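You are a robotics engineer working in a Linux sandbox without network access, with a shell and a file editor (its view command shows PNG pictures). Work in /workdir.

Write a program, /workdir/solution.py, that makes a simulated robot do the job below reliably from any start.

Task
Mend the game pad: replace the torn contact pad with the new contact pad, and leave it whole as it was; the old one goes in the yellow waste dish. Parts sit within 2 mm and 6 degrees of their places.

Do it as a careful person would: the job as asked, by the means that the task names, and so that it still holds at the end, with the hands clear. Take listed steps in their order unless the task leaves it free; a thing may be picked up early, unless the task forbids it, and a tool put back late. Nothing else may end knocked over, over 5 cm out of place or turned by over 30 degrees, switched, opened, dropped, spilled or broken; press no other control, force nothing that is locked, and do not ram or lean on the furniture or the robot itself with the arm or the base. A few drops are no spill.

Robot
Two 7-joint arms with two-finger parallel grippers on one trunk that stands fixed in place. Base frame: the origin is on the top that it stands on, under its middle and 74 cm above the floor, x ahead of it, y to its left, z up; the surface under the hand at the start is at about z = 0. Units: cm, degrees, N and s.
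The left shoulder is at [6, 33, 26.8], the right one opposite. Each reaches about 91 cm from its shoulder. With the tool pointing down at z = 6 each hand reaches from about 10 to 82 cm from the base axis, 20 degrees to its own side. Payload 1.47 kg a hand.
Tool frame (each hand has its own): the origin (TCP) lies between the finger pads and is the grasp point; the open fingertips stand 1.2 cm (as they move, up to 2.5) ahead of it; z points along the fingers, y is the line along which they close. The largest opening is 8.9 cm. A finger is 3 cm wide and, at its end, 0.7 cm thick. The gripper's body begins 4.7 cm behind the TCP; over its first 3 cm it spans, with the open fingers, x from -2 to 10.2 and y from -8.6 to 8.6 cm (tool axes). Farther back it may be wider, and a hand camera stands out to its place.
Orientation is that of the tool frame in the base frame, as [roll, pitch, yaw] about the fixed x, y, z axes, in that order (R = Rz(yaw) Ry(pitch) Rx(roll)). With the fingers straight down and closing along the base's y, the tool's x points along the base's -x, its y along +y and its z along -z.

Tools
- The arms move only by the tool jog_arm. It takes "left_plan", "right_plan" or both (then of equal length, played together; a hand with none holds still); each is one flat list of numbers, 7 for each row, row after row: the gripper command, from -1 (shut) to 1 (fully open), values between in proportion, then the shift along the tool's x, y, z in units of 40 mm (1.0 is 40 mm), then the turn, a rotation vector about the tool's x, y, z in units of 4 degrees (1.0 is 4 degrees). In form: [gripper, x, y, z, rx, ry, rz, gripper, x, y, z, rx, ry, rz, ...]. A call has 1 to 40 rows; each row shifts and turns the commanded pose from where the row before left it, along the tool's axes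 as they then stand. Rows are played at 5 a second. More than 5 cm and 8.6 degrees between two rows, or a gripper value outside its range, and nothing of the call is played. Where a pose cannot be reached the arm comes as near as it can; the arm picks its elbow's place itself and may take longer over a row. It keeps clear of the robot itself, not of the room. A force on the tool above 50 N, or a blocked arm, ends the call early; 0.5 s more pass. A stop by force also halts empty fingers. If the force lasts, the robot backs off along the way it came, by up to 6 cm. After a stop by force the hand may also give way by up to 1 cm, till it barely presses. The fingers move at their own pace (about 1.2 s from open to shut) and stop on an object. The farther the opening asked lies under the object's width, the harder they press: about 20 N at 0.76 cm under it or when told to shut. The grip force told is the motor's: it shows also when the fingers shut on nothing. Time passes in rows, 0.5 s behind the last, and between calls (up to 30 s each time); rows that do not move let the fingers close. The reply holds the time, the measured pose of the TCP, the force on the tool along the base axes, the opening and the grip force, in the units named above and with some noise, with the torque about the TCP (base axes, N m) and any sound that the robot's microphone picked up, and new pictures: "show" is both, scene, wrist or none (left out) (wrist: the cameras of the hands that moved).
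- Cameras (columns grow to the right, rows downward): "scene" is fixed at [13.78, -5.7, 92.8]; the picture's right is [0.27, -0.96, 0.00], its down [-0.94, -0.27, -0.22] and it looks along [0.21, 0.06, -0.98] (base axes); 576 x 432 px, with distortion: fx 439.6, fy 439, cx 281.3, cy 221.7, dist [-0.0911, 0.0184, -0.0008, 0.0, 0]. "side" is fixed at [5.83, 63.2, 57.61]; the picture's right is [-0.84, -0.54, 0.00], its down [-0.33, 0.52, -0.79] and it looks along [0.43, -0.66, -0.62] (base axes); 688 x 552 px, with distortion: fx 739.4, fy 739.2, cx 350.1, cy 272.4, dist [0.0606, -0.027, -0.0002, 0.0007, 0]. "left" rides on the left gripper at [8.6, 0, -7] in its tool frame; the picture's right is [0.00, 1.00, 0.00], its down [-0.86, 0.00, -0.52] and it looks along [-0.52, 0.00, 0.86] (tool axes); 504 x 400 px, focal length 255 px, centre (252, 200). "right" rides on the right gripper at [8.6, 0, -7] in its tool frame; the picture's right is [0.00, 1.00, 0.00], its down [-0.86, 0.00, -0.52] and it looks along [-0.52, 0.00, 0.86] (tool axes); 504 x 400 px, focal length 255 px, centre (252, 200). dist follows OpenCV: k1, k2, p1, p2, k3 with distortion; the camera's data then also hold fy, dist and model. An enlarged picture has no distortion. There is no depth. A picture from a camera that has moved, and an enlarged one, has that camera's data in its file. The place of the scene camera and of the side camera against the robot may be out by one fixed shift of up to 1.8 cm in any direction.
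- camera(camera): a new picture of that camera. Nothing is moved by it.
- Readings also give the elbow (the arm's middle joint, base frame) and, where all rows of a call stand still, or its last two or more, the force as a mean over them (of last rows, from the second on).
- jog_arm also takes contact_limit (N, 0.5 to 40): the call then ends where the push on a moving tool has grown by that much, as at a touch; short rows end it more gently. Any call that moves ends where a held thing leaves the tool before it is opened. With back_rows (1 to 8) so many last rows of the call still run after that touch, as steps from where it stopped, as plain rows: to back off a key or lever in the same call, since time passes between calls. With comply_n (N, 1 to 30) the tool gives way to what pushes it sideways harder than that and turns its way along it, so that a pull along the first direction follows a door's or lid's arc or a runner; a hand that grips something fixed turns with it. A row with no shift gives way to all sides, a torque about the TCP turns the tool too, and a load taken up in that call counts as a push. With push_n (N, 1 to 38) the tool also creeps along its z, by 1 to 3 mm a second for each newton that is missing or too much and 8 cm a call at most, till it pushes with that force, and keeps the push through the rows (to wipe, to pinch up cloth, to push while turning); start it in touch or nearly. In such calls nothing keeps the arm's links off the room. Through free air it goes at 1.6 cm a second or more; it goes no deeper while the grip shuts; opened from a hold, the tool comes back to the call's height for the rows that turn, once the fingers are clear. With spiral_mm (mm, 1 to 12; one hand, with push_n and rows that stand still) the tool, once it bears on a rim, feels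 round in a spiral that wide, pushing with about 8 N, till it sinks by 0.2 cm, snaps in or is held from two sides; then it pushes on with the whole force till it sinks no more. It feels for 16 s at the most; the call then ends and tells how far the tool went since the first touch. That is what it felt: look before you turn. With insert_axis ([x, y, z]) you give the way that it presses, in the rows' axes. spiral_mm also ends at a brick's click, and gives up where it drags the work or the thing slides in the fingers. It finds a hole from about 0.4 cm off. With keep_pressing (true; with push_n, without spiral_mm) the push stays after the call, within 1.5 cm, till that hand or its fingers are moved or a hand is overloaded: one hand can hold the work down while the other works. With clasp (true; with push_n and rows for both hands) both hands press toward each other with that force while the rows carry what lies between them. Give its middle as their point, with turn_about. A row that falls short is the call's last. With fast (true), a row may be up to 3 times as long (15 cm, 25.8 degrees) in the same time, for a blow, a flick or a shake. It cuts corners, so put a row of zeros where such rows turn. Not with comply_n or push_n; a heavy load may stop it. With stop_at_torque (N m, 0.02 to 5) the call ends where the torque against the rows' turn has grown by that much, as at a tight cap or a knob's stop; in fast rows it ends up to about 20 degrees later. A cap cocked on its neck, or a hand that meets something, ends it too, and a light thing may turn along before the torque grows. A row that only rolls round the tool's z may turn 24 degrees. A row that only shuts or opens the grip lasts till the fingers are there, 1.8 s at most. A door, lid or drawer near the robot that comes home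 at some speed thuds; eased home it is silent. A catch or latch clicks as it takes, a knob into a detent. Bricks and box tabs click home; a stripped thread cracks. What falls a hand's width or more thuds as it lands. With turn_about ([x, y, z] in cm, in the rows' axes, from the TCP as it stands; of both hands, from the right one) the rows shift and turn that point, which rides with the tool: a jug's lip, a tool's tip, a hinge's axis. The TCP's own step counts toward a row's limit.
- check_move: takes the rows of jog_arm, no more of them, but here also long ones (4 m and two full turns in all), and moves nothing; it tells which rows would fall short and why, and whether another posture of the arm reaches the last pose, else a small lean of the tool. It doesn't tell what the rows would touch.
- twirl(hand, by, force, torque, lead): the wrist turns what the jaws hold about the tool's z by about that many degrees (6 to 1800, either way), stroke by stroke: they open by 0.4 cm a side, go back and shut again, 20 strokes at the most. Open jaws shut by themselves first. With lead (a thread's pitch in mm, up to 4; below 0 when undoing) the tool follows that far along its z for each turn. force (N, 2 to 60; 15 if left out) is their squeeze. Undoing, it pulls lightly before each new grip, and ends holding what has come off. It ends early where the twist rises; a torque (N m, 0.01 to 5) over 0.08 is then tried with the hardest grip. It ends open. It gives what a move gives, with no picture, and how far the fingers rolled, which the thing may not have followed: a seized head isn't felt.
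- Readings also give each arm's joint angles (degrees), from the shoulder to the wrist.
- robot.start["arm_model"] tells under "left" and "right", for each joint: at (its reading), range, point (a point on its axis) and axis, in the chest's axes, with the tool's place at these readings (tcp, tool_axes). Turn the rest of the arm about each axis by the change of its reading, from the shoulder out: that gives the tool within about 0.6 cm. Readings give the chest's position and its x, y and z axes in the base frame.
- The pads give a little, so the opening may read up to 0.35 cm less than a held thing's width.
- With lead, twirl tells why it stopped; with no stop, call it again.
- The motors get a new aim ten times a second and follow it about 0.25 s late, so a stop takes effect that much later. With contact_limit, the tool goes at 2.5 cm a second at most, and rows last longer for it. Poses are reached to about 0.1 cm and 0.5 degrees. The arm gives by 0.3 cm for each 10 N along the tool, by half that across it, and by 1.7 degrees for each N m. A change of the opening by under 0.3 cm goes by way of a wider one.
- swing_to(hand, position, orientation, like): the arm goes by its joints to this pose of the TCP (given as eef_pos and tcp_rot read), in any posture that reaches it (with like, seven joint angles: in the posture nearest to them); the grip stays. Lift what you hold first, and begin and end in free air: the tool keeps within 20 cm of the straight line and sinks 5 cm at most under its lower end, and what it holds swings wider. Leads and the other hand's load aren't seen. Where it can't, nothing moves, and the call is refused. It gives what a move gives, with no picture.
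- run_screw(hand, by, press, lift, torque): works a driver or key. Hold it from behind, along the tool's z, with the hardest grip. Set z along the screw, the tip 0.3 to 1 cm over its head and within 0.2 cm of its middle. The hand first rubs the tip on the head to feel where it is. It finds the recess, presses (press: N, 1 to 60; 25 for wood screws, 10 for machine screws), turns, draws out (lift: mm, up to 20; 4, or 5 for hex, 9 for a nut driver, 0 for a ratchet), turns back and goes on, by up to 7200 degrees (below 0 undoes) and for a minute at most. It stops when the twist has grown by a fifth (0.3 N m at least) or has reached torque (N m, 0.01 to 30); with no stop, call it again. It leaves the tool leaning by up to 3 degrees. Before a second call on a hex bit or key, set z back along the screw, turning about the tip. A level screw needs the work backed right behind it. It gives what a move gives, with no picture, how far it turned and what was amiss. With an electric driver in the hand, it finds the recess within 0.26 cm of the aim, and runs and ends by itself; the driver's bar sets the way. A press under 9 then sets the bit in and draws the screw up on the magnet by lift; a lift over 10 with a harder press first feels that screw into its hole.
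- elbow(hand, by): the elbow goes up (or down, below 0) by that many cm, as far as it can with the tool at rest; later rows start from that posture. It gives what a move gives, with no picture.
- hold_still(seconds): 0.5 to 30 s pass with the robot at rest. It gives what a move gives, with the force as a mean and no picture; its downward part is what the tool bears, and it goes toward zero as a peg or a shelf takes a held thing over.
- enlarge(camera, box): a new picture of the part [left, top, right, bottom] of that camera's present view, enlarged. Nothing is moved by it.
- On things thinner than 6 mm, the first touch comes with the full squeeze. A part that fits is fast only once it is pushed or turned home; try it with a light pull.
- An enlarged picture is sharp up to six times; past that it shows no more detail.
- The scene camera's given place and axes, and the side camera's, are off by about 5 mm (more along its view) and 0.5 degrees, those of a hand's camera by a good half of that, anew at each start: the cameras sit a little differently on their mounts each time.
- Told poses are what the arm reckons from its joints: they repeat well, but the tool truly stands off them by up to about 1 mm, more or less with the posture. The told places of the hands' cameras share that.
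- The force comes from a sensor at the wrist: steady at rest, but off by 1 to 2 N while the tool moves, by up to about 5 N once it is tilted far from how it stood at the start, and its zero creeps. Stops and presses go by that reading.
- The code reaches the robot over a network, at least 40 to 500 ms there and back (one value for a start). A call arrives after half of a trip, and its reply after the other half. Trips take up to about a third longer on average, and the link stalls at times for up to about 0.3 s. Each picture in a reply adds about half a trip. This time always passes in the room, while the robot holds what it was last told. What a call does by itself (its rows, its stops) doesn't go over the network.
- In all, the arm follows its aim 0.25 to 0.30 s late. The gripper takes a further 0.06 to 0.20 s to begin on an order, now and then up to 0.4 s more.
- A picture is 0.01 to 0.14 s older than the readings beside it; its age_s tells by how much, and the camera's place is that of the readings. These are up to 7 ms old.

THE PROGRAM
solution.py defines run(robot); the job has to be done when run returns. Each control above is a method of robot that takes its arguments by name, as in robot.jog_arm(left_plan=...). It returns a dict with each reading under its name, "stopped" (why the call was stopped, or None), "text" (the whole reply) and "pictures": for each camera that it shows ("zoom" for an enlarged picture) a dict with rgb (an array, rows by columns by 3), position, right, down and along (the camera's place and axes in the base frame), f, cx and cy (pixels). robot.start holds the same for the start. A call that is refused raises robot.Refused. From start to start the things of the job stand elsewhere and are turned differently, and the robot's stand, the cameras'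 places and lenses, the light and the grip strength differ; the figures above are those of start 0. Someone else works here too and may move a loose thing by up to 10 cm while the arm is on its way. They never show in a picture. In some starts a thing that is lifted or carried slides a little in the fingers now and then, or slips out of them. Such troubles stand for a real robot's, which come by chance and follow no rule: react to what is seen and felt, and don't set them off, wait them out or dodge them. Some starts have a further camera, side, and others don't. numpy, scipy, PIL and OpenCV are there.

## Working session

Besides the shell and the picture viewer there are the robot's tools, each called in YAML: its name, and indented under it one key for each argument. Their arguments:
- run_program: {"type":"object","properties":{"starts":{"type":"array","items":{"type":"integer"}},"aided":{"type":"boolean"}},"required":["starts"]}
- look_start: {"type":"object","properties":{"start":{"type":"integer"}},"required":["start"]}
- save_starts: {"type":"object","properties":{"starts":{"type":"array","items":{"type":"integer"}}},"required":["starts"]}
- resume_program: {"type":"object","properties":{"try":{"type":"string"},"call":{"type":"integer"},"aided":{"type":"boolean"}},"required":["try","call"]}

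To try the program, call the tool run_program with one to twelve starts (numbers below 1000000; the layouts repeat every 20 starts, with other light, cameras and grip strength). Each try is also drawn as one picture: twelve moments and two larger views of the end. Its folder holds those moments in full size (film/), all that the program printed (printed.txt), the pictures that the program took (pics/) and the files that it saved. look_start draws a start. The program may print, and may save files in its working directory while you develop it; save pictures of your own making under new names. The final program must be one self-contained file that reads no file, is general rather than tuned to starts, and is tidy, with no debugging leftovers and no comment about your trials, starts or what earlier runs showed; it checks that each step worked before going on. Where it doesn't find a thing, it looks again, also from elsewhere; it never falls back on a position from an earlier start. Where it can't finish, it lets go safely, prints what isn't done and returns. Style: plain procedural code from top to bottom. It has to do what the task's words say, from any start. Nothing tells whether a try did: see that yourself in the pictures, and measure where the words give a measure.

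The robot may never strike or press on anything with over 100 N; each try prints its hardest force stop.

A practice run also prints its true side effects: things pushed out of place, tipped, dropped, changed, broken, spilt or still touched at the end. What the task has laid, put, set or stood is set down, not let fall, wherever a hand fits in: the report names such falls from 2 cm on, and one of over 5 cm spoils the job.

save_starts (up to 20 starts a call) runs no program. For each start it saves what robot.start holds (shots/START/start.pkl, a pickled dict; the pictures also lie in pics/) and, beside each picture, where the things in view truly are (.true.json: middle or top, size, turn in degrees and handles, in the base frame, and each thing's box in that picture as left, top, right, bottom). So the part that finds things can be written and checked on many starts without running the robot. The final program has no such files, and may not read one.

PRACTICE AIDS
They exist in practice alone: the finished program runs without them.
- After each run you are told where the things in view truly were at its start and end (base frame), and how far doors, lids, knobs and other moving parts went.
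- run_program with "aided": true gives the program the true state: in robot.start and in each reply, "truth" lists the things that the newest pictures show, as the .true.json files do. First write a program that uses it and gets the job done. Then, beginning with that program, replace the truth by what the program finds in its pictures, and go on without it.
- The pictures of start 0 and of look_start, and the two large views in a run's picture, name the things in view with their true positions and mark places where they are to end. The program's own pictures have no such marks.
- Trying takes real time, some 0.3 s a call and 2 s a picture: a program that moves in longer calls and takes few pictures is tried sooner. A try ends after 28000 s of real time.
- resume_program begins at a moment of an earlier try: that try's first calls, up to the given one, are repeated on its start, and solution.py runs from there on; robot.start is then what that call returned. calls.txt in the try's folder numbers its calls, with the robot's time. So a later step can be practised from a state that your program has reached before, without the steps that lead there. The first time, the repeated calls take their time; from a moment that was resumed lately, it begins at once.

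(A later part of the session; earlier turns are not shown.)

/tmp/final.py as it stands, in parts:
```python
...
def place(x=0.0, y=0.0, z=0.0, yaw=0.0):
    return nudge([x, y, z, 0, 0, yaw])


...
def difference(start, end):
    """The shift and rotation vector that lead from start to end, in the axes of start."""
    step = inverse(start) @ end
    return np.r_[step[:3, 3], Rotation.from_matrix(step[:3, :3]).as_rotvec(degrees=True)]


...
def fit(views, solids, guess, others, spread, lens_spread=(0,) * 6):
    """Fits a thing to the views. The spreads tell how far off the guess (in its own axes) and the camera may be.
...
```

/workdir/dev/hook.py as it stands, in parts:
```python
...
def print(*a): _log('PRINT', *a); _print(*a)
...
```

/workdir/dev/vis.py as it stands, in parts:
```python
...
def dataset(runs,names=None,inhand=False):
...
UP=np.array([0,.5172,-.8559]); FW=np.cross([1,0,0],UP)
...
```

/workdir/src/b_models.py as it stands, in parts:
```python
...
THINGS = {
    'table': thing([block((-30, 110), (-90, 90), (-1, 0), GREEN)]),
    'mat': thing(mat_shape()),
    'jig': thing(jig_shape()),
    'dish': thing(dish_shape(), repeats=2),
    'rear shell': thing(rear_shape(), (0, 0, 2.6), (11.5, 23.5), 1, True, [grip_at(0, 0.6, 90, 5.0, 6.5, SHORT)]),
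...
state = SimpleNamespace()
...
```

```bash
cd /workdir && cat src/c_see.py src/d_move.py
```

```text
# --------------------------------------------------------------------------------------------- seeing

def camera_of(view):
    return view.camera @ state.lens


def pixels(view, points):
    local = moved(inverse(camera_of(view)), points)
    return view.centre + view.f * local[:, :2] / np.maximum(local[:, 2:], 0.1)


def rays_through(view, spots):
    return unit(np.c_[(spots - view.centre) / view.f, np.ones(len(spots))] @ camera_of(view)[:3, :3].T)


def sample(image, spots):
    spots = np.asarray(spots, np.float32)
    return cv2.remap(image, spots[..., 0], spots[..., 1], cv2.INTER_LINEAR, borderMode=cv2.BORDER_REPLICATE)


def in_picture(view, spots, margin=4):
    return ((spots > margin) & (spots < np.array(view.image.shape[1::-1]) - margin)).all(-1)


def tone(colour):
    """Colours on a scale on which a change of the light is a shift."""
    return np.log(np.asarray(colour, np.float32) + 20)


def render(view, spots, things):
    """What the things would look like at these pixels; the fingers count as one more thing behind the last."""
    depth, owner, colour, normal = cast(things + [(view.fingers, view.tool)], camera_of(view)[:3, 3],
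                                        rays_through(view, spots))
    return depth, owner, tone(colour * (0.52 + 0.48 * normal[:, 2:])), normal


def outline(view, solids, pose, others):
    """Points on the edges that the view should show, their direction across and the change of tone across."""
    eye = camera_of(view)[:3, 3]
    edges = np.concatenate([piece.edges for piece in solids])
    sides = np.concatenate([piece.sides for piece in solids])
    facing = np.einsum('esk,ek->es', sides, moved(inverse(pose), eye) - edges[:, 0]) > 0
    sharp = np.sum(sides[:, 0] * sides[:, 1], 1) < 0.6
    edges = edges[(facing[:, 0] != facing[:, 1]) | (facing.all(1) & sharp)]
    flat = pixels(view, moved(pose, edges.reshape(-1, 3))).reshape(-1, 2, 2)
    length = np.minimum(np.linalg.norm(flat[:, 1] - flat[:, 0], axis=1), 2000)
    total = np.cumsum(length)
    stations = np.arange(1.0, total[-1], max(3.0, total[-1] / 900))
    which = np.searchsorted(total, stations)
    share = (total[which] - stations) / length[which]
    points = edges[which, 1] + share[:, None] * (edges[which, 0] - edges[which, 1])
    across = unit(flat[which, 1] - flat[which, 0]) @ [[0, 1], [-1, 0]]
    spots = pixels(view, moved(pose, points))
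    inside = in_picture(view, spots)
    points, across, spots = points[inside], across[inside], spots[inside]
    distance = np.linalg.norm(moved(pose, points) - eye, axis=1)
    things = [(solids, pose)] + others
    depth, owner, shade, _ = render(view, np.r_[spots - across, spots + across], things)
    depth, owner, shade = depth.reshape(2, -1), owner.reshape(2, -1), shade.reshape(2, -1, 3)
    change = shade[1] - shade[0]
    shown = ((owner == 0) & (np.abs(depth - distance) < 0.3)).any(0) & (depth > distance - 0.3).all(0)
    shown &= (owner < len(things)).all(0) & (np.linalg.norm(change, axis=1) > 0.2)
    return points[shown], across[shown], change[shown]


def edge_evidence(view, solids, pose, others, reach):
    """For each outline point, how much the picture looks like that edge at 41 steps across it, and by how
    many of these steps it goes across when the thing or the camera is nudged."""
    points, across, change = outline(view, solids, pose, others)
    if len(points) < 3:
        return np.zeros((0, 41)), np.zeros((0, 12)), np.zeros(0)
    world = moved(pose, points)
    spots = pixels(view, world)
    camera = camera_of(view)
    scale = view.f / np.median(moved(inverse(camera), world)[:, 2])
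    step = max(reach * scale / 20, 0.25)
    blur = max(0.9, 0.7 * step)
    image = cv2.GaussianBlur(view.image, (0, 0), blur)
    line = spots[:, None] + across[:, None] * (np.arange(-20, 21) * step)[:, None]
    jump = sample(image, line + 1.6 * blur * across[:, None]) - sample(image, line - 1.6 * blur * across[:, None])
    along = np.maximum(np.einsum('nsk,nk->ns', jump, unit(change)), 0)
    along *= (along / (np.linalg.norm(jump, axis=2) + 1e-6)) ** 2
    slopes = []
    for axis in np.eye(6) * 0.01:
        slopes.append((pixels(view, moved(pose @ nudge(axis), points)),
                       pixels(view, moved(camera @ nudge(-axis) @ inverse(camera), world))))
    slopes = np.einsum('awnk,nk->nwa', np.array(slopes) - spots, across).reshape(-1, 12) / 0.01 / step
    return along, slopes, np.full(len(points), step / scale)


def best_step(evidence, slopes, spread, offset):
    """Searches the nudge that lays most outline points on edges, by narrowing random trials."""
    random = np.random.default_rng(0)
    rows = np.arange(len(evidence))
    free = np.flatnonzero(spread)
    worth = np.pad(evidence / (evidence + 0.25), ((0, 0), (1, 1)))
    mean, shape = np.zeros(len(free)), np.diag(np.minimum(spread[free], 9 / np.abs(slopes[:, free]).max(0)) ** 2)
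    best = mean
    for blur in (2.0, 1.2, 0.8, 0.5, 0.5):
        smooth = cv2.GaussianBlur(worth, (9, 1), blur)
        trials = np.r_[[best], random.multivariate_normal(mean, shape, 1200)]
        cells = np.clip(np.rint(trials @ slopes[:, free].T) + 21, 0, 42).astype(int)
        score = smooth[rows, cells].mean(1) - 0.006 * np.sum(((trials + offset[free]) / spread[free]) ** 2, 1)
        top = trials[np.argsort(-score)[:40]]
        best, mean = top[0], top.mean(0)
        shape = 1.3 * np.cov(top.T).reshape(len(free), -1) + 0.01 * shape
    step = np.zeros(12)
    step[free] = best
    return step


def polished(evidence, slopes, size, spread, offset, step, tolerance):
    """Refines a nudge by robust least squares on the nearest edges; also gives the share of points that fit."""
    left, middle, right = evidence[:, :-2], evidence[:, 1:-1], evidence[:, 2:]
    peak = (middle > left) & (middle >= right) & (middle > np.maximum(0.05, 0.2 * evidence.max(1, keepdims=True)))
    places = np.arange(-19, 20) + 0.5 * (right - left) / np.maximum(2 * middle - left - right, 1e-6)
    places = np.where(peak, places, 1e3)
    rows, free = np.arange(len(evidence)), np.flatnonzero(spread)
    width = np.maximum(tolerance / size, 3.0)
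    for _ in range(8):
        gaps = places - (slopes @ step)[:, None]
        nearest = np.abs(gaps).argmin(1)
        gap, strength = gaps[rows, nearest], middle[rows, nearest]
        weight = np.maximum(1 - (gap / width) ** 2, 0) ** 2 * strength / (strength + 0.15) * (size / 0.07) ** 2
        system = slopes[:, free].T * weight
        step[free] += np.linalg.solve(system @ slopes[:, free] + np.diag(spread[free] ** -2.0),
                                      system @ gap - (step + offset)[free] / spread[free] ** 2)
    return step, np.mean(np.abs(gap) < 0.7 * width)


def fit(views, solids, guess, others, spread, lens_spread=(0,) * 6):
    """Fits a thing to the views. The spreads tell how far off the guess (in its own axes) and the camera may be.
    Gives the pose and the share of its outline that the pictures confirm."""
    spread = np.array([*spread, *lens_spread], float)
    pose, lens, share = guess, state.lens, 0.0
    size = max(piece.radius + np.linalg.norm(piece.centre) for piece in solids)
    reach = min(2.5 * max(spread[:3].max(), np.radians(spread[3:6].max()) * size, spread[6:9].max()), 1.2)
    for reach in (reach, max(reach / 2, 0.2), max(reach / 4, 0.15), 0.15):
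        found = [edge_evidence(view, solids, pose, others, reach) for view in views]
        evidence, slopes, step_size = (np.concatenate(column) for column in zip(*found))
        if len(evidence) < 20:
            return pose, 0.0
        offset = np.r_[difference(guess, pose), difference(lens, state.lens)]
        step = best_step(evidence, slopes, spread, offset) if reach > 0.15 else np.zeros(12)
        step, share = polished(evidence, slopes, step_size, spread, offset, step, 0.05 + 0.008 * size)
        pose, state.lens = pose @ nudge(step[:6]), state.lens @ nudge(step[6:])
    return pose, share



def mismatch(image, expected):
    """From 0 where a colour is as expected to 1 where it is another; a mere shadow counts little."""
    change = image - expected
    light = change.mean(-1)
    hue = np.linalg.norm(change - light[..., None], axis=-1)
    return np.minimum((hue / (0.07 + 0.6 * np.std(expected, axis=-1))) ** 2 + (light / 0.8) ** 2, 1)


def proposals(view, solids, others, support=0.0):
    """Where a view from straight above shows colours like the thing's, that the other things do not explain.
    Gives poses with a score, the best first."""
    spots = np.mgrid[0:view.image.shape[0]:2, 0:view.image.shape[1]:2][::-1].transpose(1, 2, 0) + 0.5
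    image = sample(view.image, spots)
    _, owner, expected, _ = render(view, spots.reshape(-1, 2), others)
    seen = (owner < len(others)).reshape(spots.shape[:2])
    odd = seen * mismatch(image, expected.reshape(image.shape))
    eye = camera_of(view)[:3, 3]
    top = corners_of(solids)[:, 2].max()
    scale = view.f / (eye[2] - support - top) / 2
    half = int(scale * (np.linalg.norm(corners_of(solids)[:, :2], axis=1).max() + 1))
    middle = pixels(view, [[eye[0], eye[1], support]])[0]
    patch = np.mgrid[-half:half + 1, -half:half + 1][::-1].transpose(1, 2, 0) * 2 + middle
    rays = rays_through(view, patch.reshape(-1, 2))
    gain = {tuple(piece.colour): odd - 0.7 * seen * mismatch(image, tone(piece.colour)) for piece in solids}
    found = []
    for yaw in range(0, 360, 10):
        _, owner, colour, _ = cast([(solids, place(eye[0], eye[1], support, yaw))], eye, rays)
        body = (owner == 0).reshape(patch.shape[:2])
        ring = ndimage.binary_dilation(body, iterations=max(2, int(0.6 * scale))) & ~body
        score = -0.6 * cv2.filter2D(odd, -1, ring / ring.sum(), borderType=cv2.BORDER_CONSTANT)
        for shade, image_gain in gain.items():
            mask = (colour == shade).all(1).reshape(body.shape)
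            score += cv2.filter2D(image_gain, -1, mask / body.sum(), borderType=cv2.BORDER_CONSTANT)
        for _ in range(3):
            row, column = np.unravel_index(score.argmax(), score.shape)
            found.append((score[row, column], rays_through(view, spots[None, row, column])[0], yaw))
            cv2.circle(score, (int(column), int(row)), half, -1, -1)
    poses = []
    for score, ray, yaw in sorted(found, key=lambda entry: -entry[0]):
        lifted = [(pieces, raised(pose, 0.8 * top)) for pieces, pose in others]
        x, y, z = eye + ray * cast(lifted, eye, ray[None])[0][0]
        pose = place(x, y, z - 0.8 * top, yaw)
        if not any(near(pose, other, 1.5, 25) for other, _ in poses):
            poses.append((pose, score))
    return poses


# --------------------------------------------------------------------------------------------- moving

DOWN = np.diag([-1.0, 1.0, -1.0, 1.0])
SHOULDER = np.array([6.0, 33.0])
CELL = 0.5
GRID = np.stack(np.meshgrid(np.arange(0, 80, CELL), np.arange(-45, 55, CELL), indexing='ij'), -1)


def tool_pose():
    pose = place(*state.reading['left_eef_pos'])
    pose[:3, :3] = Rotation.from_euler('xyz', state.reading['left_tcp_rot'], degrees=True).as_matrix()
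    return pose


def bearing_of(tool):
    return np.degrees(np.arctan2(*(tool[:2, 3] - SHOULDER)[::-1]))


def wrist_of(tool):
    """How far the hand is turned against the arm; the wrist cannot go round through zero."""
    return (yaw_of(tool) - bearing_of(tool) + 10) % 360 - 10


def way(start, end, step, turn_step=7.5):
    """Poses on the straight line from start to end, turning the way that the wrist can go."""
    turn = bearing_of(end) + wrist_of(end) - bearing_of(start) - wrist_of(start)
    lean = difference(place(yaw=turn) @ start, end) * [0, 0, 0, 1, 1, 1]
    shift = end[:3, 3] - start[:3, 3]
    count = int(max(np.linalg.norm(shift) / step, (abs(turn) + np.linalg.norm(lean)) / turn_step)) + 1
    poses = []
    for share in np.arange(1, count + 1) / count:
        poses.append(place(yaw=turn * share) @ start @ nudge(lean * share))
        poses[-1][:3, 3] = start[:3, 3] + shift * share
    return poses


def rows_along(poses):
    return [float(value) for before, after in zip([state.aim] + poses, poses)
            for value in (state.grip, *difference(before, after) / 4)]


def follow(poses, touch=None):
    """Moves the tool through the poses and counts the parts that snap in or pop out. Tells whether it got to the last one."""
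    for first in range(0, len(poses), 40):
        stretch = poses[first:first + 40]
        limit = {'contact_limit': touch} if touch else {}
        state.reading = state.robot.jog_arm(left_plan=rows_along(stretch), **limit)
        for sound in re.findall('snap|pop', ''.join(re.findall('heard:.*', state.reading['text']))):
            state.snapped = max(0, state.snapped + (1 if sound == 'snap' else -1))
            state.sound = sound
        if state.reading['stopped'] or 'out of reach' in state.reading['text']:
            state.aim = tool_pose()
            if 'left the tool' in (state.reading['stopped'] or ''):
                raise Mishap('it slipped out of the fingers')
            return False
        state.aim = stretch[-1] @ nudge(difference(stretch[-1], tool_pose()) / 2)
    return True


def move(target, step, touch=None):
    return follow(way(state.aim, target, step), touch)


def set_opening(width):
    grip = float(np.clip(width / 4.44 - 1, -1, 1))
    if grip != state.grip:
        state.grip = grip
        follow([state.aim])


def overhead(tool):
    """The tool pose, raised so far that the hand and what it holds pass over everything on the table."""
    points = hand_points(state.reading['left_opening'])
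    if state.load:
        points = np.r_[points, moved(state.held, corners_of(THINGS[state.load].solids))]
    highest = max(moved(pose, corners_of(solids))[:, 2].max() for solids, pose in scene(state.load))
    return raised(tool, max(0.0, highest + (0.45 if state.load else 1.2) - moved(tool, points)[:, 2].min()))


def cross(target):
    """Goes straight up if need be, and then across to above the target."""
    start, end = overhead(state.aim), overhead(target)
    poses = way(state.aim, start, 1.5) + [start] if start[2, 3] > state.aim[2, 3] + 0.15 else []
    if not follow(poses + way(start, end, 3.0)):
        raise Mishap('the hand did not get there')


def on_grid(values, points):
    return ndimage.map_coordinates(values, ((points[:, :2] - GRID[0, 0]) / CELL).T, order=0, mode='nearest')


def has_room(tool, openings, *without):
    points = np.concatenate([moved(tool, hand_points(opening)) for opening in openings])
    return (points[:, 2] > np.maximum(tops(scene(*without), points)[0], on_grid(state.strange, points)) - 0.02).all()


def reachable(tool):
    if not 12 < wrist_of(tool) < 325:
        return False
    poses = way(overhead(state.aim), overhead(tool), 5.0, 20.0)
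    points = np.concatenate([moved(pose, hand_points(8.9)) for pose in poses[len(poses) // 2:]])
    if (points[:, 2] < on_grid(state.strange, points)).any():
        return False
    return 'every row is in reach' in state.robot.check_move(left_plan=rows_along(poses + [tool]))['text']


def swing(hand, position, yaw, joints):
    state.reading = state.robot.swing_to(hand=hand, position=position, orientation=[180, 0, yaw - 180], like=joints)
    state.aim = tool_pose()
```

```bash
cd /workdir && cat src/e_find.py
```

```text
# -------------------------------------------------------------------------------------------- finding

SURE = 0.45
SURVEY = [(30, -2), (32, 22), (42, -12), (20, 8)]


def pose_of(picture):
    camera = place(*picture['position'])
    camera[:3, :3] = Rotation.from_matrix(np.c_[picture['right'], picture['down'], picture['along']]).as_matrix()
    return camera


def view_of(picture):
    return SimpleNamespace(image=tone(picture['rgb']) - state.tint, camera=pose_of(picture), f=picture['f'],
                           centre=np.array([picture['cx'], picture['cy']]) - 0.5,
                           tool=pose_of(picture) @ inverse(state.mount),
                           fingers=finger_shape(state.reading['left_opening']))


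def look(solids=None, pose=None, margin=1.0):
    """A picture from the hand camera; given a thing, it is enlarged round that."""
    whole = view_of(state.robot.start['pictures']['left'])
    whole.camera = tool_pose() @ state.mount
    full = size = np.array(whole.image.shape[1::-1])
    if solids:
        spots = pixels(whole, moved(pose, corners_of(solids)))
        border = 2 * margin * whole.f / np.linalg.norm(pose[:3, 3] - whole.camera[:3, 3])
        size = full * np.clip(((np.ptp(spots, axis=0) + border) / full).max(), 0.3, 1)
    if size[0] > 0.9 * full[0]:
        return view_of(state.robot.camera(camera='left')['pictures']['left'])
    corner = np.clip((spots.min(0) + spots.max(0) - size) / 2, 0, full - size)
    box = [int(value) for value in (*corner, *(corner + size))]
    return view_of(state.robot.enlarge(camera='left', box=box)['pictures']['zoom'])


def look_from(point, distance, pitch, headings, count, *zoom):
    """Views of the point from as many of the headings as are wanted and can be reached."""
    views = []
    set_opening(8.88)
    for heading in headings:
        tool = place(yaw=heading) @ nudge([0, 0, 0, 0, pitch, 0]) @ DOWN
        tool[:3, 3] = point - moved(tool @ state.mount, [0, 0, distance])
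        if len(views) < count and reachable(tool):
            cross(tool)
            views.append(look(*zoom))
    return views


def look_down(x, y, height):
    """A view from straight above the place, in a list; from nearer to the middle if the arm cannot get there."""
    for share in (0, 0.25, 0.5):
        views = look_from([x + share * (32 - x), y + share * (5 - y), 0], height, 31.1, (90, 135, 180, 45), 1)
        if views:
            return views
    return []


def candidates(view, solids, others):
    """Groups of proposed poses, one group for each place within the arm's range."""
    groups, size = [], np.linalg.norm(corners_of(solids), axis=1).max()
    for pose, score in proposals(view, solids, others):
        if score > 0.12 and 4 < pose[0, 3] < 70 and -40 < pose[1, 3] < 55:
            same = [group for group in groups if np.linalg.norm(group[0][:2, 3] - pose[:2, 3]) < 2 + 0.6 * size]
            (same[0] if same else groups).append(pose if same else [pose])
    return groups[:3]


def find_game_pad():
    """Finds the closed game pad in its jig. Seen from three sides, it also shows how the camera sits."""
    closed = THINGS['jig'].solids + [solid(moved(THINGS[name].seat, piece.corners), piece.colour) for name in
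                                     ('rear shell', 'left key', 'right key') for piece in THINGS[name].solids]
    for view in survey():
        for guess, *_ in candidates(view, closed, scene()):
            views = look_from(moved(guess, [-1.8, 0, 2.5]), 20, 0, (90, 180, 0, 135, 45), 3, closed, guess, 2.0)
            views.append(view)
            state.lens = np.eye(4)
            pose, _ = fit(views, closed, guess, scene(), (0.6, 0.6, 0, 0, 0, 3), (0.3, 0.3, 0.5, 0.3, 0.3, 0.3))
            pose, share = fit(views, closed, pose, scene(), (0.1, 0.1, 0, 0, 0, 1), (0.1, 0.1, 0.1, 0.2, 0.2, 0.2))
            if share > SURE and len(views) > 2:
                state.poses['jig'] = pose
                for name in COVERING + ['torn pad']:
                    state.poses[name] = pose @ THINGS[name].seat
                return
    raise Trouble('the game pad was not found')


def survey():
    """Views of the whole table from above; each is taken when it is first asked for."""
    for index, (x, y) in enumerate(SURVEY):
        if index == len(state.survey):
            state.survey.append(look_down(x, y, 46))
        yield from state.survey[index]


def map_strange_things():
    """Marks whatever else the survey shows on the table. What stands beyond the game pad, as the leaflet
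    does, is taken to rise steeply from its near edge."""
    points = np.c_[GRID.reshape(-1, 2), np.zeros(GRID[..., 0].size)]
    odd, seen = np.zeros(len(points)), np.zeros(len(points))
    for view in itertools.islice(survey(), 2):
        spots = pixels(view, points)
        owner = render(view, spots, scene())[1]
        shown = in_picture(view, spots) & (owner < len(state.poses))
        colours = sample(view.image, spots.reshape(GRID.shape)).reshape(-1, 3)
        odd += shown * (owner == 0) * mismatch(colours, tone(GREEN))
        seen += shown
    odd = (odd > 0.7 * seen).reshape(GRID.shape[:2])
    nearest = ndimage.distance_transform_edt(seen.reshape(odd.shape) == 0, return_indices=True)[1]
    odd = ndimage.binary_opening(odd[tuple(nearest)], iterations=3)
    ramp = 1.4 * CELL * np.cumsum(odd & (GRID[..., 0] > state.poses['jig'][0, 3]), axis=0)
    state.strange = np.maximum(ndimage.maximum_filter1d(ramp, 7, axis=1), 0.5 * odd)


def resting(name, pose):
    """The pose laid flat on what is under the thing, if it is nearly so."""
    corners = corners_of(THINGS[name].solids)
    low, high = corners.min(0) * 0.85, corners.max(0) * 0.85
    footprint = np.mgrid[low[0]:high[0]:12j, low[1]:high[1]:12j, 0:1].reshape(3, -1).T
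    level = tops(scene(name) if THINGS[name].grips or name == 'dish' else scene(name)[:1], moved(pose, footprint))[0].max()
    if tilt_of(pose) < 4 and abs(pose[2, 3] - level) < 0.3:
        return place(pose[0, 3], pose[1, 3], level, yaw_of(pose))
    return None


def search(name):
    """Looks for a thing from above, first round its last place, and takes a close look at what could be it."""
    solids, last = THINGS[name].solids, state.poses.get(name)
    size = np.linalg.norm(corners_of(solids), axis=1).max()
    loose = 0 if last is None else 1
    if last is None:
        views = survey()
    else:
        views = (view for x, y, height in [(*last[:2, 3], 28)] + [(x, y, 40) for x, y in SURVEY]
                 for view in look_down(x, y, height))
    for view in views:
        for guesses in candidates(view, solids, scene(name)):
            middle = moved(guesses[0], corners_of(solids).mean(0))
            close = look_from(middle, 14.5 + 0.8 * size, 0, (90, 180, 135, 20, 45, 225), 2, solids, guesses[0], 2.5)
            fits = [fit(close + [view], solids, guess, scene(name), (0.6, 0.6, 0.3 * loose, 7 * loose, 7 * loose, 7))
                    for guess in guesses[:8]]
            pose, share = max(fits, key=lambda result: result[1])
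            if share > SURE and close:
                flat = resting(name, pose)
                if flat is not None:
                    pose, _ = fit(close, solids, flat, scene(name), (0.15, 0.15, 0, 0, 0, 2))
                turns = [pose @ place(yaw=yaw) for yaw in range(0, 360, 360 // THINGS[name].repeats)]
                state.poses[name] = pose if last is None else max(turns, key=lambda turn: turn[:3, 0] @ last[:3, 0])
                return
    raise Trouble(f'the {name} was not found')


def check(name, shift, turn):
    """Fits a resting thing to a new picture. Tells whether it is there, about where it was."""
    solids, pose = THINGS[name].solids, state.poses[name]
    pose, share = fit([look(solids, pose)], solids, pose, scene(name), (shift, shift, 0, 0, 0, turn))
    if share > SURE:
        state.poses[name] = pose
    return share > SURE
```

```bash
cd /workdir && cat src/f_work.py
```

```text
# ------------------------------------------------------------------------------------------- handling

FEELING = [(0, 0), (0.1, 0), (-0.1, 0), (0, 0.12), (0, -0.12), (0.2, 0), (-0.2, 0), (0.12, 0.2), (-0.12, -0.2),
           (-0.12, 0.2), (0.12, -0.2)]
LEEWAY = {'aside': (1.0, 20), 'dish': (0, 0), 'seat': (0.2, 4)}


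def seat_of(name):
    return state.poses['jig'] @ THINGS[name].seat


def in_seat(name, seat, shift=0.3, turn=5):
    return any(near(state.poses[name] @ place(yaw=yaw), seat, shift, turn)
               for yaw in range(0, 360, 360 // THINGS[name].repeats))


def possible_grips(name, pose):
    """Ways to grip the part as it lies, the most usual first."""
    options = []
    turns = (0, 90, 180, 270) if THINGS[name].repeats == 4 else (0,)
    for rank, grip in enumerate(THINGS[name].grips):
        for turn, flip, slide, lift, level in itertools.product(turns, (0, 180), grip.slides, (0, 0.1, 0.2),
                                                                range(2 if tilt_of(pose) > 1 else 1)):
            ahead = tip(grip.width)
            hold = place(grip.x, 0, grip.z + lift + ahead, grip.heading) @ place(slide, yaw=flip) @ DOWN
            tool = pose @ place(yaw=turn) @ hold
            tool = tool @ nudge([0, 0, ahead, level * np.degrees(np.arcsin(tool[2, 1])), 0, 0]) @ place(z=-ahead)
            cost = 3 * rank + flip / 120 + abs(slide) + 8 * lift + 0.5 * level + abs(wrist_of(tool) - 120) / 400
            options.append(SimpleNamespace(cost=cost, turn=turn, tool=tool, hold=hold, **vars(grip)))
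    return sorted(options, key=lambda option: option.cost)


def choose_grip(name, for_seat):
    """A grip for which the hand has room where the part lies and, if that can be had, also at its seat."""
    seated = in_seat(name, seat_of(name))
    options = possible_grips(name, seat_of(name) if seated else state.poses[name])
    for fitting in (True, False)[not for_seat:]:
        refused = []
        for grip in options:
            places = [grip.tool] + fitting * [seat_of(name) @ grip.hold]
            if any(near(tool, other, 1.5, 10) for tool in places for other in refused):
                continue
            if all(has_room(tool, (grip.opening, grip.width), name) for tool in places):
                far = [tool for tool in places if not reachable(tool)]
                refused += far
                if not far:
                    grip.fits = fitting and tilt_of(state.poses[name]) < 2
                    grip.tool = state.poses[name] @ inverse(seat_of(name)) @ grip.tool if seated else grip.tool
                    return grip
    return None


def locate(name):
    """Looks at the part from above the place where it would be gripped; searches if it is not there."""
    grip = choose_grip(name, False)
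    if grip is not None:
        cross(raised(grip.tool, 3.0))
    if grip is None or not check(name, 0.25, 3):
        search(name)


def pick(name, for_seat):
    """Grips the part and notes how it sits in the hand. Tells whether it can go into its seat like that."""
    grip = choose_grip(name, for_seat)
    if grip is None:
        raise Trouble(f'the {name} lies where the fingers cannot grip it')
    roomy = not in_seat(name, seat_of(name)) and has_room(grip.tool, [grip.opening + 0.9], name)
    set_opening(grip.opening + 0.6 * roomy)
    before = state.poses[name]
    if not near(raised(grip.tool, state.aim[2, 3] - grip.tool[2, 3]), state.aim, 0.5, 5):
        cross(grip.tool)
    move(raised(grip.tool, 1.7), 1.2)
    move(grip.tool, 0.3, touch=4)
    if tool_pose()[2, 3] > grip.tool[2, 3] + 0.2:
        raise Mishap('the fingers met something')
    if not check(name, 0.12, 1.5) or not near(before, state.poses[name], 0.3, 6):
        raise Mishap('it is not between the fingers')
    state.seats.setdefault(name, state.poses[name])
    state.poses[name] = state.poses[name] @ place(yaw=grip.turn)
    offset = difference(state.poses[name] @ grip.hold, tool_pose()) * [1, 0, 1, 0, 1, 0]
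    set_opening(grip.width - 0.8)
    state.load, state.held, state.width = name, inverse(grip.hold @ nudge(offset)), grip.width
    state.room = grip.opening
    check_grip()
    return grip.fits


def check_grip():
    if abs(state.reading['left_opening'] - state.width) > 0.25:
        raise Mishap('the fingers do not hold it')


def carry(goal, height):
    """Carries the held part to that height over the goal, and looks on the way how it sits in the hand.
    Tells whether it has kept its place there."""
    solids, others, axes = THINGS[state.load].solids, scene(state.load), np.abs(state.held[:3, :3].T)
    cross(raised(goal, height) @ inverse(state.held))
    check_grip()
    view = look(solids, tool_pose() @ state.held)
    expected = view.tool @ state.held
    pose, share = fit([view], solids, expected, others, (0.08, 0.08, 0, 0, 0, 1))
    slid, slid_share = fit([view], solids, expected, others, np.r_[axes @ (0.4, 0.05, 0.4), axes @ (0.3, 5, 1)])
    kept = share > max(SURE, slid_share - 0.12) and near(expected, pose, 0.15, 2)
    if kept or slid_share > SURE:
        state.held = inverse(view.tool) @ (pose if kept else slid)
    if kept:
        move(raised(goal, height) @ inverse(state.held), 1.0)
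    return kept


def release():
    """Opens the fingers as far as there was room for them, and lifts the hand clear."""
    if state.load:
        state.poses[state.load] = tool_pose() @ state.held
        state.load = None
        set_opening(state.room)
    move(overhead(state.aim), 1.0)


def set_down(goal):
    """Lowers the held part on to the goal until it touches, and lets go. Tells whether it did."""
    name, target = state.load, goal @ inverse(state.held)
    if not near(target, state.aim, 1.3, 3):
        move(raised(target, 1.0), 0.5, touch=4)
    move(raised(target, -0.6), 0.18, touch=3)
    check_grip()
    if tool_pose()[2, 3] > target[2, 3] + 0.6:
        return False
    release()
    state.poses[name] = goal
    return True


def footprint(points, margin):
    """A mask over the grid's cells, round the middle one, that covers the points with a margin."""
    cells = np.rint(points[:, 1::-1] / CELL).astype(np.int32)
    half = int(np.abs(cells).max() + margin / CELL) + 1
    mask = cv2.fillConvexPoly(np.zeros((2 * half + 1,) * 2, np.uint8), cv2.convexHull(cells + half), 1)
    return (CELL * ndimage.distance_transform_edt(1 - mask) <= margin).astype(np.uint8)


def free_places(name):
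    """Poses in which the held part can be laid aside, with room for the fingers. The board is too thin
    to be gripped well on a flat surface, so it goes on a rail of the mat."""
    others, square = scene(name), yaw_of(state.poses['jig'])
    rails = [place(*moved(state.poses['mat'], [x, 0, 1.2]), square) for x in RAILS]
    if name == 'board':
        for rail in rails:
            if tops(others, moved(rail, np.mgrid[-2:2:9j, -6:6:25j, 0:1].reshape(3, -1).T))[0].max() < 1.3:
                yield rail
    elif in_seat('board', seat_of('board')):
        others.append((THINGS['board'].solids, rails[0]))
    height = tops(others, GRID.reshape(-1, 2))[0].reshape(GRID.shape[:2]).astype(np.float32)
    height[ndimage.binary_dilation(height > 0.5, iterations=2) | (np.linalg.norm(GRID, axis=2) < 8)] = 9
    wish = moved(state.poses['jig'], [*THINGS[name].aside, 0])[:2]
    fingers = hand_points(state.room + 0.6)
    fingers = moved(inverse(state.held), fingers[fingers[:, 2] > 0])
    for yaw in (square, yaw_of(tool_pose() @ state.held)):
        corners = moved(place(yaw=yaw), corners_of(THINGS[name].solids))
        level = cv2.erode(height, footprint(corners, 0.4))
        flat = cv2.dilate(height, footprint(np.r_[corners, moved(place(yaw=yaw), fingers)], 0.6)) < level + 0.05
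        flat &= (level < 1) & (cv2.dilate(state.strange, footprint(corners, 1.5)) == 0)
        spots, levels = GRID[flat], level[flat]
        costs = np.linalg.norm(spots - wish, axis=1) + 3 * np.maximum(25 - np.linalg.norm(spots - SHOULDER, axis=1), 0)
        for _ in range(min(15, len(spots))):
            best = costs.argmin()
            yield place(*spots[best], levels[best], yaw)
            costs[np.linalg.norm(spots - spots[best], axis=1) < 3] += 1e3


def lay_aside():
    name = state.load
    for goal in free_places(name):
        tool = goal @ inverse(state.held)
        if has_room(tool, [state.room], name) and reachable(tool):
            carry(goal, 1.0)
            if set_down(goal):
                return
    raise Trouble(f'there is no place to lay the {name}')


def insert():
    """Lowers the held part into its seat, feeling round where it catches. Tells whether it went home."""
    name = state.load
    seat = state.seats[name]
    for x, y in FEELING:
        target = seat @ place(x, y) @ inverse(state.held)
        if (x, y) != (0, 0):
            clear = tool_pose()[2, 3] + 0.35
            move(raised(state.aim, 0.35), 0.4)
            move(raised(target, clear - target[2, 3]), 0.4)
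        state.sound = None
        move(raised(target, -0.45), 0.15, touch=3)
        if tool_pose()[2, 3] < target[2, 3] + 0.3 and state.sound != 'snap':
            move(raised(target, -0.65), 0.11, touch=8)
        check_grip()
        down = tool_pose()[2, 3] < target[2, 3] + 0.2
        if down and (state.sound == 'snap' or not THINGS[name].snaps):
            move(raised(state.aim, -0.11), 0.2)
            release()
            state.poses[name] = seat
            return state.sound != 'pop'
    return False


def put_in_dish():
    """Sets the held part down in the middle of the dish, if the dish is still where it was."""
    dish = state.poses['dish']
    goals = [dish @ place(0, 0, 0.4, yaw) for yaw in range(0, 360, 90)]
    goals.sort(key=lambda goal: abs(wrist_of(goal @ inverse(state.held)) - 120))
    for goal in goals:
        if reachable(goal @ inverse(state.held)):
            carry(goal, 2.6)
            state.poses[state.load] = tool_pose() @ state.held
            if check('dish', 0.4, 3) and near(dish, state.poses['dish'], 1.0, 20):
                return set_down(goal)
            break
    return False


def in_dish(name):
    x, y, z = difference(state.poses['dish'], state.poses[name])[:3]
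    return abs(x) < 4 and abs(y) < 3 and z < 0.8


def bring(name, where):
    """Brings a part 'aside', to the 'dish' or to its 'seat', and goes on until a look shows it there."""
    arrived = False
    for _ in range(10):
        try:
            if where == 'dish' and not arrived:
                search('dish')
            expected = state.poses[name]
            locate(name)
            if where == 'dish' and in_dish(name) or arrived and near(expected, state.poses[name], *LEEWAY[where]):
                return
            arrived = False
            fits = pick(name, where == 'seat')
            if where == 'dish':
                arrived = put_in_dish()
            elif fits and carry(state.seats[name], 1.6):
                arrived = insert()
            if state.load:
                lay_aside()
                arrived = where == 'aside'
        except Mishap as mishap:
            print(f'{name}: {mishap}; trying again')
            release()
    raise Trouble(f'the {name} could not be brought to its place')


# -------------------------------------------------------------------------------------------- the job

def get_ready(robot):
    """Moves the right arm out of the way and finds everything on the table."""
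    vars(state).update(robot=robot, reading=robot.start, grip=1.0, load=None, snapped=0, survey=[], seats={},
                       poses={'table': np.eye(4)}, lens=np.eye(4), tint=np.zeros(3), strange=np.zeros(GRID.shape[:2]))
    state.mount = inverse(tool_pose()) @ pose_of(robot.start['pictures']['left'])
    image = tone(robot.start['pictures']['left']['rgb'])
    greenish = image[image @ [-0.5, 1, -0.5] > 0.08]
    state.tint = np.median(greenish, axis=0) - tone(GREEN)
    swing('right', [46.3, -35.1, 47.1], 340, [-3, -8, 0, 85, 0, 103, -163])
    swing('left', [38.6, 14.2, 30.1], 90, [30, -20, 0, 125, 0, 75, -60])
    find_game_pad()
    for name in ('mat', 'dish', 'new pad'):
        search(name)
    map_strange_things()


def put_together():
    """Seats the parts in their order. If one has popped out again meanwhile, goes back as far as that one."""
    order, count = ['new pad'] + COVERING[::-1], 0
    state.seats['new pad'] = state.seats['torn pad']
    for _ in range(40):
        if state.snapped < sum(THINGS[name].snaps for name in order[:count]):
            count -= 1
            print(f'A part has come loose; taking the {order[count]} off again')
            bring(order[count], 'aside')
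        elif count < len(order):
            bring(order[count], 'seat')
            count += 1
        else:
            return
    raise Trouble('the parts do not stay in their seats')


def run(robot):
    to_do = ['open the game pad', 'put the torn pad in the dish', 'fit the new pad and close the game pad']
    try:
        get_ready(robot)
        for name in COVERING:
            bring(name, 'aside')
        to_do.pop(0)
        bring('torn pad', 'dish')
        to_do.pop(0)
        put_together()
        print('The new contact pad is in, the game pad is closed and the torn pad lies in the dish.')
    except (Trouble, Mishap, robot.Refused) as trouble:
        print(f'Stopped: {trouble}. Not done:', '; '.join(to_do))
        if state.load:
            move(raised(state.aim, -6), 0.3, touch=3)
        release()
    move(raised(state.aim, 8), 3.0)
```

```bash
cd /workdir && cat dev/vis.py dev/hook.py dev/build.sh dev/sum.py dev/inhand.py dev/sub.py; ls runs | tail -12
```

```text
import pickle, json, glob, sys, time
for _f in ('a_head','b_models','c_see'): exec(open('/workdir/src/%s.py'%_f).read())
state.lens=np.eye(4); state.poses={'table':np.eye(4)}
def loadview(f):
    p=pickle.load(open(f if f.endswith('.pkl') else f+'.pkl','rb')); r=p['reading']
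    cam=np.eye(4); cam[:3,:3]=Rotation.from_matrix(np.stack([p['right'],p['down'],p['along']],1)).as_matrix(); cam[:3,3]=p['position']
    tool=np.eye(4); tool[:3,:3]=Rotation.from_euler('xyz',r['left_tcp_rot'],degrees=True).as_matrix(); tool[:3,3]=r['left_eef_pos']
    return SimpleNamespace(rgb=p['rgb'],image=tone(p['rgb']),camera=cam,f=p['f'],centre=np.array([p['cx'],p['cy']])-.5,tool=tool,fingers=finger_shape(r['left_opening']),opening=r['left_opening'],name=f)
TABLE=([block((-20,100),(-70,90),(-1,0),GREEN)],np.eye(4))
def draw(view,solids,pose,others,k=1,im=None,col=(0,255,255)):
    if im is None: im=cv2.resize(view.rgb,None,fx=k,fy=k,interpolation=cv2.INTER_CUBIC)
    pts,_,_=outline(view,solids,pose,others)
    for u,v in (pixels(view,moved(pose,pts))+.5)*k-.5: cv2.circle(im,(int(round(u)),int(round(v))),0 if k<2 else 1,col,-1)
    return im
def sheet(ims,cols,f='/workdir/pics/m.png',w=None):
    if w: ims=[cv2.resize(i,(w,int(i.shape[0]*w/i.shape[1])),interpolation=cv2.INTER_AREA) for i in ims]
    h=max(i.shape[0] for i in ims); W=max(i.shape[1] for i in ims)
    ims=[np.pad(i,((0,h-i.shape[0]),(0,W-i.shape[1]),(0,0))) for i in ims]
    while len(ims)%cols: ims.append(ims[0]*0)
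    cv2.imwrite(f,np.vstack([np.hstack(ims[k:k+cols]) for k in range(0,len(ims),cols)])[:,:,::-1])
def show(p): return np.round(difference(np.eye(4),p),3)
def shifted(solids,pose): return [solid(moved(pose,s.corners),s.colour) for s in solids]
def synth(view,things):
    h,w=view.image.shape[:2]; s=np.stack(np.meshgrid(np.arange(w),np.arange(h)),-1).reshape(-1,2).astype(float)
    return np.clip(np.exp(render(view,s,things)[2])-20,0,255).astype(np.uint8).reshape(h,w,3)
def quick(view,solids,pose,others,blur=1.0):
    pts,ac,ch=outline(view,solids,pose,others)
    if len(pts)<3: return np.zeros(0)
    key='b%g'%blur
    if not hasattr(view,key): setattr(view,key,cv2.GaussianBlur(view.image,(0,0),blur))
    im=getattr(view,key); s=pixels(view,moved(pose,pts))[:,None]; a=ac[:,None]
    j=(sample(im,s+1.0*blur*a)-sample(im,s-1.0*blur*a))[:,0]
    al=np.maximum(np.sum(j*unit(ch),1),0); al*=(al/(np.linalg.norm(j,axis=1)+1e-6))**2
    return al/(al+.4)
def tune(build,P,views,others,free=None,rounds=((3,.12),(2,.05),(1.2,.025),(1.2,.012)),verbose=True):
    # build(P)->(solids,pose)
    P=dict(P); free=free or list(P)
    def score(P,blur):
        s,p=build(P); return np.concatenate([quick(v,s,p,others,blur) for v in views]).mean()
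    for blur,st in rounds:
        best=score(P,blur)
        for rep in range(2):
            for k in free:
                for sg in (1,-1):
                    ok=False
                    for i in range(8):
                        Q=dict(P); Q[k]=P[k]+sg*st*(3 if k[0]=='r' and k[1] in 'xyz' else 1)
                        try: s=score(Q,blur)
                        except Exception as e: break
                        if s>best+1e-5: P,best,ok=Q,s,True
                        else: break
                    if ok: break
        if verbose: print(blur,round(best,3),{k:round(P[k],2) for k in free})
    return P
def orthov(view,x0,x1,y0,y1,z,res):
    xs=np.arange(x1,x0,-1/res); ys=np.arange(y1,y0,-1/res)
    X,Y=np.meshgrid(xs,ys,indexing='ij')
    uv=pixels(view,np.stack([X,Y,np.full_like(X,z)],-1).reshape(-1,3)).reshape(*X.shape,2).astype(np.float32)
    return cv2.remap(view.rgb,uv[...,0],uv[...,1],cv2.INTER_CUBIC)
def hv(run,n,setstate=True):
    d=glob.glob('/workdir/runs/%s'%run)[0]; p=pickle.load(open('%s/v%03d.pkl'%(d,n),'rb')); r=p['reading']
    rgb=cv2.imread('%s/v%03d.jpg'%(d,n))[:,:,::-1].copy()
    cam=np.eye(4); cam[:3,:3]=Rotation.from_matrix(np.stack([p['right'],p['down'],p['along']],1)).as_matrix(); cam[:3,3]=p['position']
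    tool=np.eye(4); tool[:3,:3]=Rotation.from_euler('xyz',r['left_tcp_rot'],degrees=True).as_matrix(); tool[:3,3]=r['left_eef_pos']
    if setstate: state.lens=p['lens']; state.poses=p['poses']; state.tint=p['tint']
    fits=[]
    try:
        f=open('%s/v%03d.fit'%(d,n),'rb')
        while 1: fits.append(pickle.load(f))
    except (EOFError,FileNotFoundError): pass
    return SimpleNamespace(rgb=rgb,image=tone(rgb)-p['tint'],camera=cam,f=p['f'],centre=np.array([p['cx'],p['cy']])-.5,tool=tool,fingers=finger_shape(r['left_opening']),opening=r['left_opening'],name='%s/%d'%(run,n),fits=fits,truth=p['truth'],p=p)
def label(im,t):
    im=np.ascontiguousarray(im); cv2.putText(im,t,(4,16),0,.5,(0,0,0),3); cv2.putText(im,t,(4,16),0,.5,(255,255,0),1); return im
def dataset(runs,names=None,inhand=False):
    out=[]
    for d in sorted(sum([glob.glob('/workdir/runs/%s*'%a) for a in runs],[])):
        r=d.split('/')[-1]
        for f in sorted(glob.glob(d+'/v*.fit')):
            n=int(f[-7:-4]); v=hv(r,n)
            if not v.fits: continue
            nm,g,p,sp,nv=v.fits[-1] if v.p['load'] is None else v.fits[0]
            if names and nm not in names: continue
            if (v.p['load']==nm)!=inhand: continue
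            vs=[v]
            if nv>1: vs=[hv(r,k,False) for k in range(n-nv+1,n)]+[v]
            out.append(SimpleNamespace(run=r,n=n,name=nm,pose=p,views=vs,lens=v.p['lens'],others=scene(nm),spread=sp))
    return out
UP=np.array([0,.5172,-.8559]); FW=np.cross([1,0,0],UP)
def normalised(d,fix=None):
    """views in the thing's own frame, lens folded in"""
    L=d.lens if fix is None else d.lens@fix; out=[]
    for v in d.views:
        w=SimpleNamespace(**vars(v)); w.camera=inverse(d.pose)@v.camera@L; w.tool=inverse(d.pose)@v.tool; w.others=[(s,inverse(d.pose)@p) for s,p in d.others]; out.append(w)
    return out
def mtune(build,P,D,fix=None,free=None,rounds=((2,.04),(1.3,.02),(1.3,.01)),sp=(.1,.1,0,0,0,1)):
    P=dict(P); free=free or list(P)
    for blur,st in rounds:
        S=build(P); sh=[]
        for d in D:
            state.lens=d.lens if fix is None else d.lens@fix
            d.pose,s=fit(d.views,S,d.pose,d.others,sp); sh.append(s)
        W=sum([normalised(d,fix) for d in D],[]); state.lens=np.eye(4)
        def score(P):
            S=build(P); return np.mean([quick(w,S,np.eye(4),w.others,blur).mean() for w in W])
        best=score(P)
        for k in free:
            for sg in (1,-1):
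                ok=False
                for i in range(6):
                    Q=dict(P); Q[k]=round(P[k]+sg*st*(.15 if k[0]=='s' else 1),4)
                    try: s=score(Q)
                    except Exception: break
                    if s>best+1e-4: P,best,ok=Q,s,True
                    else: break
                if ok: break
        print('share %.2f score %.3f'%(np.mean(sh),best),{k:round(P[k],3) for k in free},flush=True)
    return P,W


# ---- development logging
import pickle as _pk, traceback as _tb, time as _time
_LOG = open('log.txt', 'w'); _N = [0]; _truth = [[]]; _depth = [0]
def _log(*a): _LOG.write('  ' * _depth[0] + ' '.join(str(x) for x in a) + '\n'); _LOG.flush()
_print = print
def print(*a): _log('PRINT', *a); _print(*a)
def _s(p):
    return '(%.2f %.2f %.2f y%.1f t%.1f)' % (*p[:3, 3], yaw_of(p), min(tilt_of(p), 180 - tilt_of(p)))
def _d(d): return '[%.2f %.2f %.2f | %.1f %.1f %.1f]' % tuple(d)
def _name(solids):
    for n, t in THINGS.items():
        if t.solids is solids: return n
    return 'closed'
class _Robot:
    def __init__(s, r): s.r = r; s.start = r.start; s.Refused = r.Refused
    def __getattr__(s, k):
        f = getattr(s.r, k)
        def g(**kw):
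            r = f(**kw)
            if k in ('camera', 'enlarge'):
                _N[0] += 1; pic = list(r['pictures'].values())[0]; _truth[0] = r.get('truth') or []
                cv2.imwrite('v%03d.jpg' % _N[0], pic['rgb'][:, :, ::-1], [cv2.IMWRITE_JPEG_QUALITY, 97])
                d = {a: b for a, b in pic.items() if a != 'rgb'}
                d.update(reading={a: b for a, b in state.reading.items() if a not in ('pictures', 'arm_model', 'truth')},
                         poses=dict(state.poses), lens=state.lens, tint=state.tint, truth=_truth[0], load=state.load)
                _pk.dump(d, open('v%03d.pkl' % _N[0], 'wb'))
            if k == 'check_move' and 'every row' not in r['text']: _log('unreach', r['text'][:110])
            return r
        return g
_fit = fit
def fit(views, solids, guess, others, spread, *a):
    p, s = _fit(views, solids, guess, others, spread, *a)
    _log('fit v%03d' % _N[0], _name(solids), 'share %.2f' % s, _s(p), _d(difference(guess, p)), _d(difference(np.eye(4), state.lens)) if a else '', 'LOW' if s < SURE + .08 else '')
    _pk.dump((_name(solids), guess, p, spread, len(views)), open('v%03d.fit' % _N[0], 'ab'))
    return p, s
_follow = follow
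def follow(poses, touch=None):
    ok = None
    try:
        ok = _follow(poses, touch); return ok
    finally:
        r = state.reading; snd = re.findall('heard:.*', r['text'])
        if touch or not ok or snd:
            _log('move t=%.0f' % r['time_s'], 'touch', touch, 'ok' if ok else 'STOP', 'off %.2f %.2f %.2f' % tuple(tool_pose()[:3, 3] - poses[-1][:3, 3]),
                 'F', r['left_ft_force'], 'o', r['left_opening'], ' '.join(snd).upper(), '' if touch and 'changed by' in (r['stopped'] or '') else (r['stopped'] or '')[:90])
def _wrap(n, tell):
    f = globals()[n]
    def g(*a, **k):
        _log(n, *[x if isinstance(x, (str, bool)) else _s(x) for x in a if isinstance(x, (str, bool, np.ndarray))], 't=%.0f' % state.reading['time_s'], 'j3=%.0f' % state.reading['left_joint angles'][2])
        _depth[0] += 1
        try:
            r = f(*a, **k)
            if tell: _log('->', tell(r))
            return r
        finally: _depth[0] -= 1
    globals()[n] = g
for _n in ('bring', 'search', 'lay_aside', 'put_in_dish'): _wrap(_n, None)
for _n in ('insert', 'carry'): _wrap(_n, str)
_wrap('pick', lambda r: '%s o=%.2f g=%.0f F=%s tool %s' % (r, state.reading['left_opening'], state.reading['left_grasp_force'], state.reading['left_ft_force'], _s(tool_pose())))
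_run = run
def run(robot):
    try: _run(_Robot(robot))
    except Exception: _log(_tb.format_exc()); raise
    finally: _pk.dump(dict(strange=state.strange, poses=state.poses), open('end.pkl', 'wb')); _log('END t=%.0f cpu=%.0f' % (state.reading['time_s'], _time.process_time()))
#!/bin/bash
cd /workdir; cat src/a_head.py src/b_models.py src/c_see.py src/d_move.py src/e_find.py src/f_work.py > /tmp/final.py
if [ "$1" = final ]; then cp /tmp/final.py solution.py; else cat /tmp/final.py dev/hook.py "$@" > solution.py; fi
python -m py_compile solution.py && wc -l /tmp/final.py
import sys,glob,re
# compact summary of logs: only the unusual
for d in sorted(sum([glob.glob('/workdir/runs/%s*'%a) for a in sys.argv[1:]],[]),key=lambda d:(d.split('/')[-1][:3],int(re.findall(r'start(\d+)',d)[0]))):
    try: L=open(d+'/log.txt').read().split('\n')
    except FileNotFoundError: continue
    out=[]; cur=''; ins=None; tries={}; insearch=False
    for l in L:
        s=l.strip(); ind=len(l)-len(l.lstrip())
        if s.startswith('bring'): cur=re.sub(r' t=.*','',s[6:])
        if s.startswith('search'): 
            insearch=ind
            if cur and 'dish' not in s: out.append('SEARCH %s'%s[7:])
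        elif insearch is not False and ind<=insearch: insearch=False
        if s.startswith('insert'): ins=[]
        elif ins is not None:
            if s.startswith('move'):
                m=re.search(r'touch (\S+) (\S+) off \S+ \S+ (\S+)',s); snd=''.join(w[0] for w in re.findall('SNAP|POP',s))
                ins.append(('%s%s'%('' if m[1]=='3' else '+' if m[1]=='8' else '~',('%.2f'%(float(m[3])-(.45 if m[1]=='3' else .65))).replace('0.','.') if m[1]!='None' else ''))+snd)
            else:
                if sum(x[0] not in '+~' for x in ins)>1 or 'True' not in s or 'P' in ''.join(ins): out.append('%s: %s %s'%(cur[:-5],' '.join(ins),'' if 'True' in s else 'FAIL'))
                ins=None
        if s.startswith('PRINT') and 'new contact pad is in' not in s: out.append(s[6:120])
        if s.startswith('fit') and insearch is False:
            sh=float(re.search(r'share (\S+)',s)[1])
            if sh<.5: out.append('low %s'%s[4:s.index('(')])
        if s=='-> False' and prev.startswith('fit'): out.append('slid '+cur+' '+prev[4:8])
        if 'Error' in s: out.append(s)
        if s.startswith('END'): out.append(s)
        prev=s
    print(d.split('/')[-1],'OK' if any('new contact pad is in' in l for l in L) else 'FAILED','|',' | '.join(out))
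import sys,glob,re,numpy as np
rows={}
for d in sorted(sum([glob.glob('/workdir/runs/%s*'%a) for a in sys.argv[1:]],[])):
    L=open(d+'/log.txt').read().split('\n')
    for i,l in enumerate(L):
        if l.strip().startswith('carry'):
            F=[x for x in L[i+1:i+6] if x.strip().startswith('fit')][:2]
            if len(F)<2: continue
            name=re.search(r'v\d+ (.*) share',F[0])[1]
            r=[]
            for f in F: r+=[float(re.search(r'share (\S+)',f)[1])]+[float(x) for x in re.search(r'\[(.*?)\]',f)[1].replace('|','').split()]
            rows.setdefault(name.replace('left ','').replace('right ',''),{}).setdefault(d.split('start')[-1],[]).append(r)
for n,R in rows.items():
    print(n)
    for s,r in R.items():
        m=np.median(r,0); print('  %3s n=%d tight %.2f [%5.2f %5.2f %4.1f]  wide %.2f [%5.2f %5.2f %5.2f | %4.1f %4.1f %4.1f]'%(s,len(r),m[0],m[1],m[2],m[6],*m[7:]))
def sub(f,a,b,n=1):
    f='/workdir/src/'+[x for x in __import__('os').listdir('/workdir/src') if x[0]==f][0] if len(f)==1 else f
    s=open(f).read(); assert s.count(a)>=1,(f,a); open(f,'w').write(s.replace(a,b) if n==0 else s.replace(a,b,n))

def cut(f,a,b,new):
    f='/workdir/src/'+[x for x in __import__('os').listdir('/workdir/src') if x[0]==f][0]
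    s=open(f).read(); i=s.index(a); j=s.index(b,i) if b else len(s); open(f,'w').write(s[:i]+new+s[j:])
015_start4
016_start3
017_start12
018_start10
019_start10
020_start10
021_start0
021_start1
021_start12
021_start17
021_start4
021_start6
```

```bash
cd /workdir && cat > /tmp/t1.py <<'EOF'
exec(open('/workdir/dev/vis.py').read())
fix=place(*(0.2*UP-.01*FW))
for names in (['new pad'],['torn pad'],['cell'],['board'],['frame'],['left key','right key'],['left motor','right motor'],['rear shell']):
    D=dataset(['021'],names)
    D=[d for d in D if len(d.views)==1][:14]
    out=[]
    for d in D:
        state.lens=d.lens@fix
        S=THINGS[d.name].solids
        p,s=fit(d.views,S,d.pose,d.others,(.1,.1,0,0,0,1))
        p2,s2=fit(d.views,S,p,d.others,(.1,.1,0.15,0,0,1))
        out.append((s,s2,difference(p,p2)[2]))
    print(names,len(D),np.round(np.mean(out,0),3),np.round(np.std(out,0),3))
EOF
time python /tmp/t1.py
```

```text
['new pad'] 14 [0.809 0.812 0.073] [0.045 0.06  0.047]
['torn pad'] 14 [0.621 0.647 0.06 ] [0.042 0.061 0.029]
['cell'] 14 [0.773 0.78  0.024] [0.042 0.052 0.036]
['board'] 14 [ 0.773  0.773 -0.023] [0.035 0.036 0.034]
['frame'] 14 [0.802 0.805 0.031] [0.299 0.302 0.02 ]
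['left key', 'right key'] 14 [0.957 0.955 0.081] [0.035 0.036 0.017]
['left motor', 'right motor'] 14 [ 0.906  0.903 -0.001] [0.153 0.157 0.019]
['rear shell'] 14 [0.943 0.941 0.019] [0.035 0.034 0.031]
real	0m37.123s
user	0m47.051s
sys	0m0.836s
```

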